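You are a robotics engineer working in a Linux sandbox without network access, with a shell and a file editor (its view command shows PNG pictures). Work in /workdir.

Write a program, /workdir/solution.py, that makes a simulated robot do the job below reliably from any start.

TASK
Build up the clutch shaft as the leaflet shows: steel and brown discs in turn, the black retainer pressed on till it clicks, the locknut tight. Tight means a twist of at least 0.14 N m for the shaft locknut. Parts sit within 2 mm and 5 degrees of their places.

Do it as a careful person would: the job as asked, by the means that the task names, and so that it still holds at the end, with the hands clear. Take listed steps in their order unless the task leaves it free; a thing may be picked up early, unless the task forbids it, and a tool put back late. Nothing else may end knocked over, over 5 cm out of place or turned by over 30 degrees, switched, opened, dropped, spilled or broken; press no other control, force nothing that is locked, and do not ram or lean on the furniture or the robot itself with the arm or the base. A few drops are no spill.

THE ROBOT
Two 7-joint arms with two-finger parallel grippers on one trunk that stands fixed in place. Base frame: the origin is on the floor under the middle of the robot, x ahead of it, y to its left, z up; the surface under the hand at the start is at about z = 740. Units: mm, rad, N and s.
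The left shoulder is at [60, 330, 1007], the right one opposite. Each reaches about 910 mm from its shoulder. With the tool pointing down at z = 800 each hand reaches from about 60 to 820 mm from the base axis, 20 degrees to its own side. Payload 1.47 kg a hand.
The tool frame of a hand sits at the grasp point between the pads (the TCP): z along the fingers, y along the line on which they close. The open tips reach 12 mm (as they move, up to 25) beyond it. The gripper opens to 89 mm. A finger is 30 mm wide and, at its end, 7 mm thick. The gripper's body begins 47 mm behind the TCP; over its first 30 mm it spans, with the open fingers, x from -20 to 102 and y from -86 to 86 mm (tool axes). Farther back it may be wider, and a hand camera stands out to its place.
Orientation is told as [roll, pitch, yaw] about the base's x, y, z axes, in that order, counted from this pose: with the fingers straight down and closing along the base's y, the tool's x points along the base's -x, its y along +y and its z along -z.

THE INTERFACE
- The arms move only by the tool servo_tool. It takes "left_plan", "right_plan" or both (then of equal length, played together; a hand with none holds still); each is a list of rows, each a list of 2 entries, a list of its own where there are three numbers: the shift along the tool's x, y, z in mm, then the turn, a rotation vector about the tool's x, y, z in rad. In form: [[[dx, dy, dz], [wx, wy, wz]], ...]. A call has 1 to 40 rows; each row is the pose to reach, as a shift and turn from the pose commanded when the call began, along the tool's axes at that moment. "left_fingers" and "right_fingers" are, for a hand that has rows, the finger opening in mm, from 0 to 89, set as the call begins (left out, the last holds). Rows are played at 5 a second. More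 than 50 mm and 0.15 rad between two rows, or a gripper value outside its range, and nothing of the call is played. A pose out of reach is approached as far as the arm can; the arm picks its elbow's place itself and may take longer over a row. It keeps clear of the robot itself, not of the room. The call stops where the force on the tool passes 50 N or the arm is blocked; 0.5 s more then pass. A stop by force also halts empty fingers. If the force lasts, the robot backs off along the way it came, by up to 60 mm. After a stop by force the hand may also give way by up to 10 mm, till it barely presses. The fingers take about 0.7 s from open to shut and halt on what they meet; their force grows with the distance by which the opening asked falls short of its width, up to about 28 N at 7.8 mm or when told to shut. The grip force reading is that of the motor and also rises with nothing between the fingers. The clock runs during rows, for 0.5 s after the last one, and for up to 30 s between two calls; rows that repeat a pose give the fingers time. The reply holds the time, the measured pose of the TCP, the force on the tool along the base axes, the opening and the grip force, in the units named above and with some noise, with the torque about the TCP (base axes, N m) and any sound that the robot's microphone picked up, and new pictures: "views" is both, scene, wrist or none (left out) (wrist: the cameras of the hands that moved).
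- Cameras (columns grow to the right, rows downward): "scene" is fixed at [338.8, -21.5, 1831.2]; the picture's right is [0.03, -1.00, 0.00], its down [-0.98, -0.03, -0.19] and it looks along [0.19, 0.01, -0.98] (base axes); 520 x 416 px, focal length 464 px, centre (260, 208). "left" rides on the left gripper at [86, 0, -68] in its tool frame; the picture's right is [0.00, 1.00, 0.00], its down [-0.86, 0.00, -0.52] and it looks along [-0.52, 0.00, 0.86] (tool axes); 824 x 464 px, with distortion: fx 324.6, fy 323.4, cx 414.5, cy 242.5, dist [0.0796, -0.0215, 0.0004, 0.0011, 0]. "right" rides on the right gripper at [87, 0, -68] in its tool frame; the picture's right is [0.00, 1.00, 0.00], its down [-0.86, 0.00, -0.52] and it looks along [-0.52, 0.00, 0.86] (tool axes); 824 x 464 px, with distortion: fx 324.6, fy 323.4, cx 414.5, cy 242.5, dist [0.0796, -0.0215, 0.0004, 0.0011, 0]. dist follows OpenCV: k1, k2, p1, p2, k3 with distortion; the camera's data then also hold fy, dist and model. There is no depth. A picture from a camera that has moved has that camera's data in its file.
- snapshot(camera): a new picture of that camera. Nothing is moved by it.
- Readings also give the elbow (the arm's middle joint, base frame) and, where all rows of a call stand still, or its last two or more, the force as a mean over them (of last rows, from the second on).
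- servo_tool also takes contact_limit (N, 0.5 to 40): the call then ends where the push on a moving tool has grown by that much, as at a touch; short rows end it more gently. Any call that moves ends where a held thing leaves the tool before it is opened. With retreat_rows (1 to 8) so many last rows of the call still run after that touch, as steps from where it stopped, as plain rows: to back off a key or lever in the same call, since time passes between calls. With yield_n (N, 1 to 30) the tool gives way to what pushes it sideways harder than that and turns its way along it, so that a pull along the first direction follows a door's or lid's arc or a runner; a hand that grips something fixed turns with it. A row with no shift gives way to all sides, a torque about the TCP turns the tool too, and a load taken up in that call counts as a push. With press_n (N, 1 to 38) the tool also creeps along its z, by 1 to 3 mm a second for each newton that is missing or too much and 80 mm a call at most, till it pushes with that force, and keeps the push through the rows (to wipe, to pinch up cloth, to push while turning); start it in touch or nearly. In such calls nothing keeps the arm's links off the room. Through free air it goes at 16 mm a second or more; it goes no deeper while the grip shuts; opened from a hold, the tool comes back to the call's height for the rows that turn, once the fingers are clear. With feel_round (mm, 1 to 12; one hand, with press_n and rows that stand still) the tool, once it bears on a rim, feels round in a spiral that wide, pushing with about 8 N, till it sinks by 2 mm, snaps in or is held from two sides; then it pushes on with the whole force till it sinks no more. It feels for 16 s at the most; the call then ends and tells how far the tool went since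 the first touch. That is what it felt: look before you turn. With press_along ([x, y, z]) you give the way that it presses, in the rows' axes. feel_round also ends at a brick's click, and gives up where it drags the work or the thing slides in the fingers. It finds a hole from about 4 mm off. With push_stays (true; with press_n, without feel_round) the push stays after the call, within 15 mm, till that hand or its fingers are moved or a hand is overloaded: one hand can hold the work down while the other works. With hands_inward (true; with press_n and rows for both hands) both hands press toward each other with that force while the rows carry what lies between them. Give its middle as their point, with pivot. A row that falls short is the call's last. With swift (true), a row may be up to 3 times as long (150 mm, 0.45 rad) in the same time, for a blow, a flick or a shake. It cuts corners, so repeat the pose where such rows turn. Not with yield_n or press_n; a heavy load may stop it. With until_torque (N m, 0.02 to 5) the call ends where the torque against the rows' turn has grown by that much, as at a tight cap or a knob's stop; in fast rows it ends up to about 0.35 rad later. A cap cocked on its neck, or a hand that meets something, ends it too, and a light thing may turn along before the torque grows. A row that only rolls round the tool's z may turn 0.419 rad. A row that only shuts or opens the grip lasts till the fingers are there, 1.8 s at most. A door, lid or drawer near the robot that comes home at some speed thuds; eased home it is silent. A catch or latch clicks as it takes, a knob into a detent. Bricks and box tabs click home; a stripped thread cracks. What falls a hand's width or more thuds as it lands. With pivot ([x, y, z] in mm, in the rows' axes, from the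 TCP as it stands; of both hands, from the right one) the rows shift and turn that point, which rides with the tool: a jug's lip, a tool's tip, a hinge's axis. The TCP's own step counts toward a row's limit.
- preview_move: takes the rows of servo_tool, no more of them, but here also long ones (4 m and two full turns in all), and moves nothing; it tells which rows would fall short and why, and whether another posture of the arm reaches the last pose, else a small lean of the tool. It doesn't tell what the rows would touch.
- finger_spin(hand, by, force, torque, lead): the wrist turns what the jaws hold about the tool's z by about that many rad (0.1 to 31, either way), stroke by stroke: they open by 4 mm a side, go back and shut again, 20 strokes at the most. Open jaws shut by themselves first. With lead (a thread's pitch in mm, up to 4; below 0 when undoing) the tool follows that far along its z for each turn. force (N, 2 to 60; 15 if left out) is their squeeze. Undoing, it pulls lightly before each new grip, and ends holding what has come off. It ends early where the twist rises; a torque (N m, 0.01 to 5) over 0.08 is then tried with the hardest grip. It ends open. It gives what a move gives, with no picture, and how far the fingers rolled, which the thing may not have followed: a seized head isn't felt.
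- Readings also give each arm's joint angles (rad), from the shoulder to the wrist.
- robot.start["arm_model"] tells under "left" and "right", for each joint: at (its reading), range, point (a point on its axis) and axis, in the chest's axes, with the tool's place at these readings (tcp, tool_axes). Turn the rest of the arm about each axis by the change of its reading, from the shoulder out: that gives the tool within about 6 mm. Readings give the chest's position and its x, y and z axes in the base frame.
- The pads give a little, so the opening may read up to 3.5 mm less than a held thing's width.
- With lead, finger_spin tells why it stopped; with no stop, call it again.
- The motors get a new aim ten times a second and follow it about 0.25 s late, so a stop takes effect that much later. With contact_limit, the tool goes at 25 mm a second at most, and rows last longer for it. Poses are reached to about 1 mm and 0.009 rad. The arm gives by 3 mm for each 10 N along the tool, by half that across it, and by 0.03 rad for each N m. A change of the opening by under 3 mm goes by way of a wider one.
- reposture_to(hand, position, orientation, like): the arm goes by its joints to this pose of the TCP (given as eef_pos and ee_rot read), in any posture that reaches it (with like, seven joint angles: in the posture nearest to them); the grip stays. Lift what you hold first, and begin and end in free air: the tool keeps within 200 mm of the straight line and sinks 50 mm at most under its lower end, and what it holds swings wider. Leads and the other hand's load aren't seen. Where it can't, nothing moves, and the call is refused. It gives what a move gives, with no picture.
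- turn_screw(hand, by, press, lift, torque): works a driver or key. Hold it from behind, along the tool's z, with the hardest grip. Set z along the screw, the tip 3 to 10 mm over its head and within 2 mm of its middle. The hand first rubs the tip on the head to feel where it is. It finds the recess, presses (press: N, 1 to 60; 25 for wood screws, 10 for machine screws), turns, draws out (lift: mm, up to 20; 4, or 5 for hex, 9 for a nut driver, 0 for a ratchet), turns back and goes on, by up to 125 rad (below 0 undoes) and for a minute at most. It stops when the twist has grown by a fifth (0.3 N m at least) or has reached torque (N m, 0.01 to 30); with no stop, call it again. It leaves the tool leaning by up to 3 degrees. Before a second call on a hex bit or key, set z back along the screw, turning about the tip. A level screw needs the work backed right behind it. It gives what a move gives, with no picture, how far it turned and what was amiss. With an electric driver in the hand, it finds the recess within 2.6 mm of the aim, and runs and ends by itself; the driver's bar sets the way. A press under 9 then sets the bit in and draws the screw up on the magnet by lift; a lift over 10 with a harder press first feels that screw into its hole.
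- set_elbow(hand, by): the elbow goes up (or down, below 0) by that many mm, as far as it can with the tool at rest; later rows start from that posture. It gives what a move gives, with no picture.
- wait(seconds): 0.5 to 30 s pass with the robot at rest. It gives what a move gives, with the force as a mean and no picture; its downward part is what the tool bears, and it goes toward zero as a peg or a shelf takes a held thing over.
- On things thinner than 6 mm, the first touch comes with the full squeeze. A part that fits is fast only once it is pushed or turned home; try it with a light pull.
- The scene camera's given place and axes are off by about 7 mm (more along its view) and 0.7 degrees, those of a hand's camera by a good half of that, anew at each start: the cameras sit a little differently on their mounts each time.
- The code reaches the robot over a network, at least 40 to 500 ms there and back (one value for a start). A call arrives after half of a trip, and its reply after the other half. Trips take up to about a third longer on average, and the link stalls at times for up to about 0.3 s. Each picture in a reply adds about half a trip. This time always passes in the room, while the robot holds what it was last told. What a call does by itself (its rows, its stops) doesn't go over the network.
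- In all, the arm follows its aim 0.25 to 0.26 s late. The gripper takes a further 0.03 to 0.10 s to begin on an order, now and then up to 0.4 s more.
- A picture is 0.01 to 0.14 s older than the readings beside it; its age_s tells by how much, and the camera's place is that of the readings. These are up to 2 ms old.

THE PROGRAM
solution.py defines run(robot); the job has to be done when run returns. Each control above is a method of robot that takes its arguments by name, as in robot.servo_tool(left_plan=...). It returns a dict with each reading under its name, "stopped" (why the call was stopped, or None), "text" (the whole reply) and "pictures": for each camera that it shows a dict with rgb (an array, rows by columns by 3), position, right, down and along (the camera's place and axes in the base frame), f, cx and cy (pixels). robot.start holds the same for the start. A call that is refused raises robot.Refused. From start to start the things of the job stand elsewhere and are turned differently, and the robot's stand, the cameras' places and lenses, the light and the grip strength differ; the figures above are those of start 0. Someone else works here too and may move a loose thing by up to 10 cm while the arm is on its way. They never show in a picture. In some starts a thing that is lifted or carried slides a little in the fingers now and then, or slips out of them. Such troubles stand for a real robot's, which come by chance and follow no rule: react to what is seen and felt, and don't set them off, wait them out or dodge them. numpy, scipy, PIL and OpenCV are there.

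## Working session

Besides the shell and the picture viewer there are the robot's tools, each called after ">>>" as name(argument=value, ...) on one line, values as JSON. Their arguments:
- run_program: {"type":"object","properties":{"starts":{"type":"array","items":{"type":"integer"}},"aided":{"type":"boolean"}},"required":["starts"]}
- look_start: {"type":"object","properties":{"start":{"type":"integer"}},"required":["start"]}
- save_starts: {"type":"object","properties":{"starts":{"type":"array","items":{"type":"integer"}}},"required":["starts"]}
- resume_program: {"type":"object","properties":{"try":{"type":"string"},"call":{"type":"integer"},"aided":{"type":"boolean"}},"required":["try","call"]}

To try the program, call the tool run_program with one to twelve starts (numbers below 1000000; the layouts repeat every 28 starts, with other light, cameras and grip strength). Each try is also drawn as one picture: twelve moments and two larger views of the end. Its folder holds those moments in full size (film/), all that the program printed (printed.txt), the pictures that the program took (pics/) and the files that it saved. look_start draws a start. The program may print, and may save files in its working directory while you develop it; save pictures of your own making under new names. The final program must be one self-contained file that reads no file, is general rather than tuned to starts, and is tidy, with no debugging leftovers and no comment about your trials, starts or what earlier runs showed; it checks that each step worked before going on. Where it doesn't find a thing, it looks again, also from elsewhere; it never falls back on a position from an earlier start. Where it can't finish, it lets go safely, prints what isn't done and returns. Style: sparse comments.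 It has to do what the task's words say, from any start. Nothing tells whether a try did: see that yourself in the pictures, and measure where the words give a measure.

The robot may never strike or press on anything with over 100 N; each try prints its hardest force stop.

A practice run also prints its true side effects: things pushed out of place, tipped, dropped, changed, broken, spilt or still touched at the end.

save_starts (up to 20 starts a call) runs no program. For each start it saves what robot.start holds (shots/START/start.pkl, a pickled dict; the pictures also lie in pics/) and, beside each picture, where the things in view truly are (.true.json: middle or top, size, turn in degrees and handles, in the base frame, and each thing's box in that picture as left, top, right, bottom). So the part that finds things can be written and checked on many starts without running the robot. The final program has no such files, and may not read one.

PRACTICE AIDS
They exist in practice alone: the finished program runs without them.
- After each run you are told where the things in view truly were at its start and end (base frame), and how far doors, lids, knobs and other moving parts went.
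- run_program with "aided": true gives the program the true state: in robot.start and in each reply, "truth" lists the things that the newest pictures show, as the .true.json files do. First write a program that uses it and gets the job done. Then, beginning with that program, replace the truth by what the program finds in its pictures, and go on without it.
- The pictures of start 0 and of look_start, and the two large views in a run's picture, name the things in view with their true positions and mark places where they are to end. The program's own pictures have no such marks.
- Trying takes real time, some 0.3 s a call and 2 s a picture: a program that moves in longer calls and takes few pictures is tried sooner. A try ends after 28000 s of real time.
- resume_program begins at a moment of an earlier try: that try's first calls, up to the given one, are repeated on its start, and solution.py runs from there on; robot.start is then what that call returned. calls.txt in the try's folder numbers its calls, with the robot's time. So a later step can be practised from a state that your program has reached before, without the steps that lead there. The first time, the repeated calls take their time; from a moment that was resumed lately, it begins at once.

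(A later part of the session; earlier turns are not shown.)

```bash
cd /workdir/dev; wc -l p*.py; cat p7_job.py
```

```text
   266 p1_motion.py
   173 p2_camera.py
   133 p3_shapes.py
   152 p4_fit.py
   218 p5_search.py
   269 p6_plan.py
   815 p7_job.py
     9 pm.py
  2035 total


# ---------------------------------------------------------------- the job

RIM_Z, HUB_Z, SHAFT_Z = BOARD_Z + 69, BOARD_Z + 71, BOARD_Z + 118
LOWEST_TCP = SHAFT_Z - 46
DISCS = (STEEL, BROWN, BACKING)

# Heights over the board: of a part's foot on its seat, and of its foot once it is past all that could catch it.
Step = namedtuple("Step", "shape seat entered", defaults=[None])
STEPS = [Step(PISTON, 30, 60), Step(SPRING, 41, 50.5), Step(RETAINER, 55, 61.5), Step(HUB, 42, 54),
         Step(STEEL, 41), Step(BROWN, 43.8), Step(STEEL, 46.6), Step(BROWN, 49.4), Step(STEEL, 52.2), Step(BROWN, 55),
         Step(BACKING, 58), Step(WASHER, 71, 80), Step(PINION, 74, 80), Step(BEARING, 90, 94), Step(NUT, 101, 113)]

# Place (for the left hand), yaw and lean of the tool.
SURVEY = [((400, 300, 1030), 0.3, -0.15), ((450, 110, 1020), 0.15, 0), ((590, 60, 1000), 1.1, 0),
          ((660, 140, 990), 0.05, 0), ((720, 200, 1000), 0.3, 0.45), ((670, 380, 990), 0.5, 0),
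          ((560, 230, 1010), 1.9, 0), ((500, 280, 1020), 3.1, 0)]
NUT_TORQUE, SPLINE_PLAY, ATTEMPTS = 0.25, 0.1, 24


def home(arm):
    return tool_pose([330, arm.side * 450, 1020], arm.side * 1.0)


def raised(arm, T, z):
    """The pose lifted to a height, and drawn towards the shoulder as far as the reach asks."""
    if T[2, 3] >= z:
        return T
    T, inward = shifted(T, (z - T[2, 3]) * UP), -about_z(arm.bearing(T[:3, 3]))[:, 0]
    return next((P for P in (shifted(T, by * inward) for by in range(0, 150, 5)) if arm.slack(P) > 12), T)


class Load:
    """A part in a hand; its pose is in the tool's frame."""

    def __init__(self, plan, part, pose):
        self.arm, self.width, self.shape, self.origin, self.pose = plan.arm, plan.hold.width, part.shape, part.place, pose

    @property
    def points(self):
        return apply(self.pose, solid(self.shape))

    @property
    def held(self):
        return -4.5 < self.arm.opening - self.width < 4

    @property
    def foot(self):
        return (self.arm.measured() @ self.pose)[2, 3] - self.shape.height / 2


class Job:
    def __init__(self, robot):
        self.arms = [Arm(robot, name) for name in SIDE]
        self.arm, self.load, self.basket, self.hub, self.leaflet = self.arms[0], None, None, None, None
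        self.ground, self.loose, self.todo = Terrain(), [], list(STEPS)
        self.lost_at, self.unseen, self.misses = None, [], 0
        self.dice = np.random.default_rng(1)

    # ------------------------------------------------------------ getting about

    def terrain(self, without=None):
        terrain = Terrain(self.ground.heights)
        for part in self.loose:
            if part is not without:
                terrain.add(apply(part.pose, solid(part.shape)))
        return terrain

    def use(self, arm):
        if arm is not self.arm:
            self.park(self.arm)
            self.arm = arm

    def park(self, arm):
        if not self.travel(arm, home(arm)):
            self.straighten(arm)
            if not arm.reposture(home(arm)):
                raise Trouble(f"the {arm.name} hand finds no way back")

    def routes(self, arm, goal):
        yield [goal]
        way = (goal - arm.aim)[:3, 3] * [1, 1, 0]
        if goal[2, 3] > arm.aim[2, 3]:
            yield [shifted(goal, -unit(way) * min(80, np.linalg.norm(way))), goal]
        for z in (850, 900, 940, 1000):
            yield [raised(arm, arm.aim, z), raised(arm, goal, z), goal]
        for yaw in (1.0, 2.5):
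            middle = tool_pose([450, arm.side * 250, 1020], arm.side * yaw)
            yield [raised(arm, backed(arm.aim, 30), 950), middle, raised(arm, backed(goal, 30), 950), goal]

    def straighten(self, arm):
        """Undoes the twist that builds up in the shoulder, high over everything."""
        above = raised(arm, arm.aim, 920)
        high = raised(arm, shifted(above, [min(0, self.basket[0, 3] + 120 - above[0, 3]), 0, 0]), 980)
        arm.move(above, high, step=30)
        if arm.aim[2, 3] > 915 or arm.aim[2, 3] > 830 and not self.over_shaft(arm):
            arm.reposture(high)
        self.check_load()

    def travel(self, arm, goal, opening=None, then=()):
        """Takes the first route that is clear and in reach; tells whether the hand got there."""
        terrain, load = self.terrain(), self.load if self.load and self.load.arm is arm else None
        if arm.twist > 0.9 and np.linalg.norm((goal - arm.aim)[:3] * [100, 100, 100, 1]) > 40:
            self.straighten(arm)
        for stops in self.routes(arm, goal):
            poses = [arm.aim] + arm.path(stops, step=12)
            room = np.min([terrain.clearance(poses, width, load and load.points)
                           for width in (arm.opening, opening or arm.opening)], axis=0)
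            if room.min() > min(20, room[0] - 2, room[-1] - 2) and arm.can_follow(stops + list(then)):
                arrived = arm.move(*stops, step=30 if load else 45, rest=1, fingers=opening)
                self.check_load()
                if arm.reading["stopped"]:
                    raise Mishap(f"the {arm.name} hand was stopped on its way")
                return arrived
        log("   no route", arm.name, goal[:3, 3], arm.split(goal))  #D
        return False

    def check_load(self):
        load = self.load
        if load and not load.held:
            way = (load.origin - load.arm.aim[:3, 3]) * [1, 1, 0]
            self.load, self.lost_at = None, load.arm.aim[:3, 3] + unit(way) * min(100, 0.6 * np.linalg.norm(way))
            load.arm.move(shifted(load.arm.aim, 3 * UP), rest=3, fingers=load.width + 7)
            raise Mishap(f"the {load.shape.name} slipped from the fingers")

    # ------------------------------------------------------------ looking

    def survey(self):
        for attempt in range(3):
            try:
                return self.map_table(attempt)
            except Mishap as mishap:
                print(f"Looking again: {mishap}.")
        raise Trouble("the work place could not be made out")

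    def map_table(self, scatter):
        views, cloud = [], []
        for arm in self.arms:
            arm.reposture(home(arm))
        for arm in self.arms:
            own = []
            for (x, y, z), yaw, lean in SURVEY:
                x, y, z = [x, y, z] + scatter * self.dice.uniform([-25, -20, 0], [0, 20, 15])
                arm.move(tool_pose([x, arm.side * y, z], arm.side * yaw, lean), rest=1, fingers=89)
                own.append(arm.look())
            arm.move(home(arm))
            arm.mount_error, points = calibrate(own)
            arm.grey = table_colour(own)
            for view in own:
                view.grey = arm.grey
            views, cloud = views + own, cloud + [points]
            log("calibrated", arm.name, arm.mount_error)  #D
        basket, cloud = find_basket(views), np.concatenate(cloud)
        if basket is None or basket.match < 0.3:
            raise Mishap("the clutch basket was not found")
        self.basket = frame([*basket.place[:2], BOARD_Z + BASKET.height / 2], about_z(heading(basket.pose)))
        board = find_board(self.basket, views)
        self.hub = frame([*basket.place[:2], HUB_Z - HUB.height / 2])
        self.leaflet, self.loose = find_leaflet(cloud, views, board), []
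        self.loose = self.find([step.shape for step in self.todo], views, self.whole_area())
        self.ground = fixed_terrain(board, self.basket, self.leaflet, clutter_in(cloud, board, self.loose))
        for part in self.loose:
            if part.shape in PEGGED and part.place[2] > PEG_Z - 3:
                self.ground.add_round(part.place, part.shape.rings[0, 1] - 6, PEG_Z + 1)
        compare(BASKET, self.basket, "survey", basket.match)  #D

    def whole_area(self):
        return grid(np.arange(250, 960, 2.0), self.basket[1, 3] + np.arange(-500, 500, 2.0), BOARD_Z + 3)

    def assembly(self):
        """What hides things near the shaft: the basket and the parts on it."""
        return [(BASKET.rings, self.basket)] + [(step.shape.rings, self.seats(step)[0])
                                                for step in STEPS[:-len(self.todo)] if step.seat + step.shape.height > 64]

    def find(self, shapes, views, area, levels=LEVELS):
        """Looks for parts, but not where others lie or where a close look has twice shown nothing."""
        mirages = [a for a, b in combinations(self.unseen, 2) if distance(a.pose, b.pose) < 8 and a.doubtful]
        known = [part for part in self.loose if part.shape in shapes or not part.doubtful]
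        known += [Sighting(BASKET, self.basket, [])] * (levels is LEVELS)
        found = find_parts(shapes, views, area, known + mirages, self.leaflet, levels, self.assembly())
        for part in found: compare(part.shape, part.pose, "found", part.match)  #D
        return found

    def look_at(self, arm, place, terrain, earlier=(), axis=UP, distances=(185, 230, 290), chance=0.0):
        """A picture of a place, taken well apart from the earlier ones; None if there is no way to one."""
        self.use(arm)
        poses, rays, costs = viewpoints(arm, place, terrain, distances)
        costs += 1.5 * (1 - abs(rays @ axis)) + chance * self.dice.random(len(costs))
        costs += 0.15 * (1 - poses[:, :3, 0] @ arm.aim[:3, 0])
        for view in earlier:
            costs += 4 * np.maximum(0, 0.65 - np.arccos(np.clip(rays @ unit(view.eye - place), -1, 1)))
        for k in np.argsort(costs)[:8]:
            if self.travel(arm, poses[k], 89):
                return arm.look()
        return None

    def nearest_arm(self, place):
        return min(self.arms, key=lambda arm: np.linalg.norm(arm.shoulder - place) - 60 * (arm is self.arm))

    def pictures(self, arm, spots, distances, chance):
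        views = []
        for spot in spots:
            view = self.look_at(arm, spot, self.terrain(), views[-4:], distances=distances, chance=chance)
            views += [view] if view else []
        return views

    def search_around(self, shape, place):
        """Looks for a part that is not where it was."""
        spots = [np.r_[place[:2] + offset, BOARD_Z] for offset in ((0, 0), (0, 0), (70, 60), (70, -60), (-70, 0))]
        views, steps = self.pictures(self.nearest_arm(place), spots, (270, 320), 0.5), np.arange(-170, 170, 2.0)
        found = views and self.find([shape], views, grid(place[0] + steps, place[1] + steps, BOARD_Z + 3))
        if all(part.doubtful for part in found) and self.round_shaft(place, 170):
            found += self.search_basket(shape)
        self.loose += sorted(found, key=lambda part: part.match)[-1:]
        return bool(found)

    def search_basket(self, shape):
        """Looks for a part that has fallen onto the basket or against it."""
        middle, steps = self.basket[:3, 3], np.arange(-110, 110, 2.0)
        views, found = self.pictures(self.arm, [middle - 20 * UP] * 5, (210, 250), 0.5), []
        top = max([RIM_Z] + [BOARD_Z + step.seat + step.shape.height for step in STEPS[:-len(self.todo)]])
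        for levels in ((BOARD_Z, BOARD_Z + 12), (BOARD_Z + 26,), (RIM_Z - 8, RIM_Z + 2), (top, top + 10)):
            found += views and self.find([shape], views, grid(middle[0] + steps, middle[1] + steps, levels[0] + 10), levels)
        return [part for part in found if part.match > 0.3 * shape.crispness
                and (not self.round_shaft(part.place, 4) or part.lowest > top + 2)
                and self.ground.sunk(apply(part.pose, shape.skin)) < 0.3]

    def search_shaft(self, step):
        """Looks for a part that hangs round the shaft, above its seat and within reach of the fingers."""
        shape, seat, blockers = step.shape, self.seats(step)[0], self.assembly()
        highest = HUB_Z + 8 if shape in DISCS else SHAFT_Z + shape.height / 2 + 3
        views = self.pictures(self.arm, [np.r_[seat[:2, 3], (RIM_Z + highest) / 2]] * 3, (185, 230), 0.5)
        poses = [frame([*seat[:2, 3], z], R) for z in np.arange(seat[2, 3], highest, 3) for R in attitudes(45)]
        steps = np.arange(-8, 9, 2.0)
        part = views and best_of(shape, poses, views, grid(steps, steps).reshape(-1, 3), 5, blockers)
        if part: compare(shape, part.pose, "shaft", part.match)  #D
        hangs = (part and part.match > 0.3 * shape.crispness and self.round_shaft(part.place)
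                 and part.place[2] > seat[2, 3] + 3 and apply(part.pose, shape.hull)[:, 2].max() > RIM_Z + 2)
        self.loose += [part] if hangs else []
        return bool(hangs)

    def search_everywhere(self, shape):
        views = []
        for arm in sorted(self.arms, key=lambda arm: arm is not self.arm):
            spots = [np.array([x, self.basket[1, 3] + arm.side * y, BOARD_Z]) for x, y in product((420, 610, 800), (70, 230, 390))]
            views += self.pictures(arm, spots, (270, 320), 1.5)
        self.loose = []
        self.loose = self.find([step.shape for step in self.todo], views, self.whole_area())
        if not any(part.shape is shape and not part.doubtful for part in self.loose):
            self.loose = [part for part in self.loose if part.shape is not shape]
            self.loose += self.find([shape], views, self.whole_area())

    def study(self, arm, part, chance):
        """Sees a part from close by. Returns the new sighting, if the part is still there, and the pictures."""
        views, shape, blockers = [], part.shape, self.assembly()
        for _ in range(2):
            view = self.look_at(arm, part.place, self.terrain(part), views, part.pose[:3, 2], chance=chance)
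            views += [view] if view else []
        self.loose.remove(part)
        levels = LEVELS if part.lowest < PEG_Z + 4 else (part.lowest,)
        seen = views and search_at(shape, part.place, views, levels, within=14, tries=4, blockers=blockers)
        again = views and polish(shape, part.pose, views, blockers)
        if again and colour_fits(shape, again.pose, views, blockers) and (not seen or merit(again) > merit(seen)):
            seen = again
        if seen: compare(shape, seen.pose, "close", seen.match)  #D
        if not seen or seen.match < 0.36 * shape.crispness or not rests(seen, levels):
            self.unseen.append(part)
            return None, views
        self.loose = [other for other in self.loose if not (other.doubtful and overlap(other, seen))]
        self.loose.append(settled(seen, views, blockers))
        return self.loose[-1], views

    # ------------------------------------------------------------ picking up

    def seats(self, step):
        """The poses that a part may have on its seat."""
        first = heading(self.hub) if step.shape is BROWN else heading(self.basket) - PI / 2
        count = step.shape.order or (12 if step.seat + step.shape.height > 70 else 4)
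        place = [*self.basket[:2, 3], BOARD_Z + step.seat + step.shape.height / 2]
        return np.array([frame(place, about_z(first + 2 * PI * k / count)) for k in range(count)])
< truncated lines 292-543 >
...lf.load.pose, self.basket, self.hub, self.load.arm)  #D
        disc = snap(shape, shape.edges, guess, [view], (0.7, 0.5, 0.4), [(BASKET.rings[3:], self.basket)],
                    (guess, view.tool[:3, :3], [1, 1, 0.05, 0.01, 0.01, 0.01]))
        basket = snap(BASKET, BASKET_RIM, self.basket, [view], (1, 0.6, 0.4), [(shape.rings, disc), (HUB.rings, self.hub)],
                      (self.basket, np.eye(3), [1, 1, 0.01, 1e-4, 1e-4, 1e-3]))
        hub = frame([*basket[:2, 3], self.hub[2, 3]], self.hub[:3, :3])
        hub = snap(HUB, HUB.edges, hub, [view], (0.8, 0.6, 0.4), [(shape.rings, disc), (BASKET.rings, basket)],
                   (hub, np.eye(3), [0.5, 0.5, 0.01, 1e-4, 1e-4, 1e-3]))
        log("   basket", (basket - disc)[:2, 3], "hub", (hub - disc)[:2, 3], "was", (self.basket - guess)[:2, 3])  #D
        middle = (basket[:3, 3] + hub[:3, 3]) / 2
        angle = wrap(heading(self.hub if shape is BROWN else basket) - heading(disc), 2 * PI / shape.order)
        return disc[:3, 3], (middle - disc[:3, 3]) * [1, 1, 0], angle

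    def let_go(self):
        load, arm = self.load, self.load.arm
        self.load = None
        arm.grip(load.width + (4.5 if load.shape in (SPRING, RETAINER) else 7))
        arm.move(rest=1)

    def touch(self, arm, start, depth, force):
        """Lowers the finger tips onto what is below them. Returns its height."""
        arm.move(shifted(start, -depth * UP), step=2.5, contact_limit=force)
        height = arm.measured()[2, 3] - tip_reach(arm.opening)
        arm.move(start, step=15)
        return height

    def upright(self, choices):
        """Goes to the easiest of the choices, each a list of poses, with either hand."""
        costs = [(arm.strain(np.array(poses)).max() + (arm is not self.arm) + 0.3 * (1 - poses[0][:3, 0] @ arm.aim[:3, 0]), n, k)
                 for n, arm in enumerate(self.arms) for k, poses in enumerate(choices)]
        return [(self.arms[n], choices[k]) for cost, n, k in sorted(costs) if cost < 50]

    def press_on_shaft(self, step, force):
        """Presses a part home with a finger tip on either side of the shaft. Returns the height of its top."""
        top = BOARD_Z + step.seat + step.shape.height
        opening = 19 if top < RIM_Z else 16
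        z = max(top + 22, RIM_Z + 14, self.arm.aim[2, 3] - 10 if self.over_shaft(self.arm) else 0) + tip_reach(opening)
        if self.over_shaft(self.arm) and self.arm.aim[2, 2] < -0.999:
            arm, start = self.arm, frame([*self.basket[:2, 3], z], self.arm.aim[:3, :3])
            start = frame(start[:3, 3], turn(swing(start[:3, 2], -UP)) @ start[:3, :3])
            arm.move(start, step=12)
            arm.grip(opening)
        else:
            arm, start = self.stand_over_shaft(opening)
        return self.touch(arm, start, start[2, 3] - max(LOWEST_TCP, top - 4 + tip_reach(opening)), force)

    def press_through_slots(self, step, pair, force):
        """Presses a disc home with one finger, through two opposite slots. Returns the heights of its top there."""
        self.withdraw()
        opening, top = 30, BOARD_Z + step.seat + step.shape.height
        axes = frame([*self.basket[:2, 3], SHAFT_Z + 38], about_z(heading(self.basket) + pair * PI / 2))
        arm, starts = self.reach_any([[axes @ tool_pose([end * 38.5, side * (opening / 2 + 4.2), 0], flip) for end in (-1, 1)]
                                      for flip, side in product((0, PI), (-1, 1))], opening)
        heights = []
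        for start in starts:
            def tips_at(z):
                return shifted(start, (z + tip_reach(opening) - start[2, 3]) * UP)

            arm.move(start, tips_at(RIM_Z + 14), step=25)
            if arm.move(tips_at(max(RIM_Z - 7, top - 4)), step=2.5, contact_limit=force) and top < RIM_Z - 5:
                # The finger is thicker higher up, and fits the slot only with its pad close to the slot's edge.
                aside = axes[:3, 1] * np.sign(apply(inverse(axes), start[:3, 3])[1])
                arm.move(shifted(arm.aim, 8 * aside), step=0.8, contact_limit=2)
                arm.nudge(shifted(arm.measured(), -(0.9 + (arm.opening - opening) / 2) * aside), (0.5, 0.5, 3))
                start = frame([*arm.aim[:2, 3], start[2, 3]], start[:3, :3])
                arm.move(tips_at(RIM_Z - 7), tips_at(max(LOWEST_TCP + 1 - tip_reach(opening), top - 4)),
                         step=2.5, contact_limit=force)
            heights.append(arm.measured()[2, 3] - tip_reach(arm.opening))
            arm.move(start, step=15)
        log("   heights", np.array(heights) - top)  #D
        return np.array(heights)

    def unhook(self, disc):
        """Presses on the high side of a disc that is hooked on the hub, and draws it back to the middle."""
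        points, middle = apply(disc.pose, np.c_[circle(25), np.full(48, disc.shape.height / 2)]), self.basket[:3, 3]
        high = points[points[:, 2].argmax()]
        way, opening = unit((high - disc.place) * [1, 1, 0]), 60
        move = (middle + 25.5 * way - high) * [1, 1, 0]
        tcp = high - (opening / 2 + 3) * way + tip_reach(opening) * UP
        choices = [[tool_pose([*tcp[:2], SHAFT_Z + 38], yaw), tool_pose(tcp, yaw), tool_pose(tcp + move, yaw)]
                   for yaw in np.arctan2(way[1], way[0]) + np.array([-PI / 2, PI / 2])]
        self.withdraw()
        arm, (_, start, _) = self.reach_any(choices, opening)
        arm.move(shifted(start, 6 * UP), step=20)
        arm.move(shifted(start, -8 * UP), step=1.5, contact_limit=3)
        log("   unhook", move, round(arm.measured()[2, 3] - tip_reach(opening), 1))  #D
        arm.move(shifted(arm.aim, move), step=1, rest=2, press_n=5)
        arm.resync()
        log("   unhooked", round(arm.measured()[2, 3] - tip_reach(opening), 1))  #D
        self.withdraw()

    def see_splines(self, step, view):
        """By how much the hub and the uppermost brown disc are turned from their places."""
        self.see_hub(view)
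        blockers = [(BASKET.rings, self.basket), (HUB.rings, self.hub)]
        place = [*self.hub[:2, 3], BOARD_Z + step.seat + BROWN.height / 2]
        poses = np.array([frame(place, about_z(heading(self.hub) + k * SPLINE_PLAY / 3)) for k in range(-4, 5)])
        disc = poses[support(BROWN, BROWN.edges, poses, [view], 0.35, blockers=blockers)[0].argmax()]
        disc = snap(BROWN, BROWN.edges, disc, [view], (0.8, 0.6, 0.4), blockers,
                    (disc, np.eye(3), [0.7, 0.7, 0.01, 1e-4, 1e-4, 0.05]))
        compare(BROWN, disc, "seated", Sighting(BROWN, disc, [view], blockers).match)  #D
        return [wrap(heading(pose) - heading(self.basket) + PI / 2, 2 * PI / HUB.order) for pose in (self.hub, disc)]

    def centre_disc(self, step):
        """A brown disc has play on the splines. It is set true by turning the hub under the finger tips, which slip."""
        for _ in range(12):
            with suppress(Mishap):
                self.withdraw()
                view = self.look_at(self.arm, self.hub[:3, 3], self.terrain(), distances=(185,))
                if view is None:
                    break
                hub, disc = self.see_splines(step, view)
                roll = (-np.sign(disc) * SPLINE_PLAY if abs(disc) >= 0.04 else disc / 2) - hub
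                log("   askew", np.degrees([disc, hub, roll]))  #D
                if abs(disc) < 0.04 and abs(hub) < 0.03 and abs(disc - hub) < 0.045:
                    return
                arm, start = self.stand_over_shaft(19)
                arm.move(shifted(start, (HUB_Z + 10 + tip_reach(19) - start[2, 3]) * UP), step=20)
                arm.move(shifted(arm.aim, -13 * UP), step=2, contact_limit=5)
                arm.move(arm.aim @ frame(R=about_z(-1.2 * roll - 0.025 * np.sign(roll))), rest=1, press_n=10)
                arm.resync()
        print("A brown disc is on its seat, but could not be centred in its play.")

    def stand_over_shaft(self, opening, yaws=np.arange(0, 2 * PI, PI / 6)):
        self.withdraw()
        arm, (start,) = self.reach_any([[tool_pose([*self.basket[:2, 3], SHAFT_Z + 38], yaw)] for yaw in yaws], opening)
        return arm, start

    def reach_any(self, choices, opening):
        for arm, poses in self.upright(choices):
            self.use(arm)
            if self.travel(arm, poses[0], opening, then=poses[1:]):
                return arm, poses
        raise Mishap("neither hand gets there")

    def round_shaft(self, place, within=12):
        return np.linalg.norm(place[:2] - self.basket[:2, 3]) < within

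    def over_shaft(self, arm):
        return self.round_shaft(arm.aim[:3, 3], 25)

    def withdraw(self):
        """Lifts the hand straight off the shaft."""
        arm = self.arm
        if self.over_shaft(arm) and arm.aim[2, 3] < SHAFT_Z + 36:
            arm.move(shifted(arm.aim, (SHAFT_Z + 38 - arm.aim[2, 3]) * UP), step=15)

    def press_home(self, step):
        """Presses a part onto its seat. Returns by how much its top is then too high."""
        if step.shape in DISCS:
            return self.press_disc_home(step)
        if step.shape is NUT:
            return self.tighten(step)
        top = BOARD_Z + step.seat + step.shape.height
        for attempt in range(4):
            excess = self.press_on_shaft(step, (12 if step.shape is RETAINER else 5) + 4 * attempt) - top
            log("   top", round(excess, 1), self.arm.heard[-10:])  #D
            if excess < 1.6 and (step.shape is not RETAINER or any("snap" in arm.heard for arm in self.arms)):
                break
        else:
            excess = self.press_on_shaft(step, 2) - top
        self.withdraw()
        return excess

    def press_disc_home(self, step):
        """The same for a disc, which may hang askew. The fingers cannot get quite down to the lowest ones."""
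        top = max(BOARD_Z + step.seat + step.shape.height, LOWEST_TCP - 24)
        arm, start = self.stand_over_shaft(40)
        height = self.touch(arm, start, start[2, 3] - tip_reach(40) - RIM_Z + 2, 3)
        log("   rim", round(height, 1))  #D
        if height > HUB_Z + 1.5:
            return height - top
        wanted = 2 if top < LOWEST_TCP - 23 else 1
        for attempt in range(5):
            excess = self.press_through_slots(step, attempt % 2, 5 + 2 * attempt) - top
            wanted = wanted - 1 if abs(excess).max() < 1.6 else 2
            if not wanted or excess.min() < -1.6 and attempt or excess.max() > RIM_Z - top:
                break
        self.withdraw()
        return excess.max() if excess.max() > 1.6 else excess.min()

    def tighten(self, step):
        """Runs the locknut down with a fresh, upright hold every two turns, and back if it binds too early."""
        top, tight = BOARD_Z + step.seat + NUT.height, False
        for _ in range(16):
            excess, arm = self.press_on_shaft(step, 3) - top, self.arm
            log("   top", round(excess, 1), tight)  #D
            if excess < -1.6 or tight and excess < 1.6:
                self.withdraw()
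                return excess
            arm.grip(38)
            arm.move(frame([*self.basket[:2, 3], top + excess - 8 + tip_reach(26)], arm.aim[:3, :3]), step=3, contact_limit=4)
            how = dict(by=-10, lead=-1.5) if tight else dict(by=12, lead=1.5, torque=NUT_TORQUE)
            tight = "rose to the torque" in arm.call("finger_spin", hand=arm.name, **how)["text"] and not tight
            arm.resync()
            arm.grip(38)
        raise Trouble("the locknut does not come tight")

    def mount(self, step, chance):
        """Puts the held part on its seat. If it will not go down the shaft, it stays in the hand."""
        load = self.load
        for attempt in range(4):
            seat = self.hover(step, chance + 0.6 * attempt)
            if seat is None:
                break
            if self.insert(step, seat):
                self.let_go()
                self.lost_at = self.basket[:3, 3]
                if abs(self.press_home(step)) > 1.6:
                    raise Mishap(f"the {step.shape.name} is not on its seat")
                self.lost_at = None
                self.hub = seat @ load.pose if step.shape is HUB else self.hub
                return True
            load.arm.move(shifted(load.arm.aim, (SHAFT_Z + 12 - load.foot) * UP), step=10)
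            self.check_load()
        return False

    def recover(self, step):
        """Looks for a part that was lost. Tells whether it has ended up on its seat."""
        near = self.round_shaft(self.lost_at, 130)
        found = near and self.search_shaft(step) or self.search_around(step.shape, self.lost_at)
        excess = self.press_home(step) if near and not found else -np.inf
        if excess > 1.6:
            raise Mishap(f"the {step.shape.name} is stuck above its seat")
        self.lost_at = None
        return excess > -1.6

    def fit(self, step):
        self.unseen = []
        for attempt in range(ATTEMPTS):
            chance = 0.3 * min(attempt, 3)
            try:
                log("STEP", step.shape.name, attempt)  #D
                self.withdraw()
                if self.load:
                    self.set_down()
                if self.lost_at is not None and self.recover(step) or self.fetch(step, chance) and self.mount(step, chance):
                    break
            except Mishap as mishap:
                print(f"Trying again: {mishap}.")
                log("MISHAP", mishap)  #D
        else:
            raise Trouble(f"the {step.shape.name} could not be fitted")
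        self.ground.add(apply(self.seats(step)[0], solid(step.shape)))
        if step.shape is BROWN:
            self.centre_disc(step)

    def leave(self):
        """Lays down whatever is still held and takes the hand away."""
        if self.basket is None:
            return
        with suppress(Mishap, Trouble):
            self.withdraw()
            if self.load:
                self.set_down()
        with suppress(Mishap):
            if self.load:
                self.arm.move(shifted(self.arm.aim, (TABLE_Z - self.load.foot) * UP), step=3, contact_limit=3)
                self.let_go()
                self.arm.move(raised(self.arm, self.arm.aim, 940), step=15)
        for _ in range(3):
            with suppress(Mishap, Trouble):
                return self.park(self.arm)


def run(robot):
    robot = spy(robot)  #D
    job = Job(robot)
    try:
        if not resume(job, robot):  #D
         job.survey()  #D
        #F job.survey()
        while job.todo:
            keep(job)  #D
            job.fit(job.todo[0])
            job.todo.pop(0)
        print("The clutch shaft is built up and the locknut is tight.")
    except Trouble as trouble:
        print(f"Not done: {trouble}. Still to fit: {', '.join(step.shape.name for step in job.todo)}.")
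    except Exception: log(_tb.format_exc()); print(_tb.format_exc()[-600:])  #D
    finally:
        robot.save()  #D
        job.leave()
```

```bash
cd /workdir; ls runs | tail -20; cat dev/build.sh; cat dev/x_bad.py
```

```text
027_start43
027_start50
027_start55
028_start32
028_start43
028_start50
028_start55
029_start57
029_start61
029_start68
029_start71
030_start71
031_start71
032_start71
033_start59
033_start60
033_start78
033_start83
034_start60
035_start60
#!/bin/bash
# build.sh [final | RUNDIR N]   (N = parts still to do, for resume_program at the call logged by KEEP N)
cd /workdir/dev
if [ "$1" = final ]; then cat p[0-9]_*.py | grep -v '#D$' | sed 's/#F //' > ../solution.py; else cat p[0-9]_*.py dbg.py > ../solution.py
[ -n "$2" ] && echo "RESUME='/workdir/runs/$1/state$2.pkl'" >> ../solution.py && grep "KEEP $2 " ../runs/$1/log.txt; fi
python -m py_compile ../solution.py && wc -l ../solution.py; rm -rf ../__pycache__

_mis=Job.misfit; _lg=Job.let_go; _BAD=[None]
def misfit(self,view):
    d,s,a=_mis(self,view)
    if ERRORS.get(len(self.todo)):
        dx,dy,da=ERRORS[len(self.todo)][0]; s=s+[dx,dy,0]; a=wrap(a+np.radians(da),2*PI/self.load.shape.order)
    return d,s,a
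def let_go(self):
    if ERRORS.get(len(self.todo)): log('DROP bad',ERRORS[len(self.todo)].pop(0))
    _lg(self)
Job.misfit,Job.let_go=misfit,let_go
def run(robot):
    robot=spy(robot); job=Job(robot); resume(job,robot)
    try:
        if LOST: job.lost_at=job.basket[:3,3]; job.arm=job.arms[1]; job.loose.remove([p for p in job.loose if p.shape is BROWN and p.place[0]<660][0])
        for _ in range(COUNT):
            keep(job); job.fit(job.todo[0]); job.todo.pop(0)
    except Exception: log(_tb.format_exc()); print(_tb.format_exc()[-600:])
    robot.save()
```

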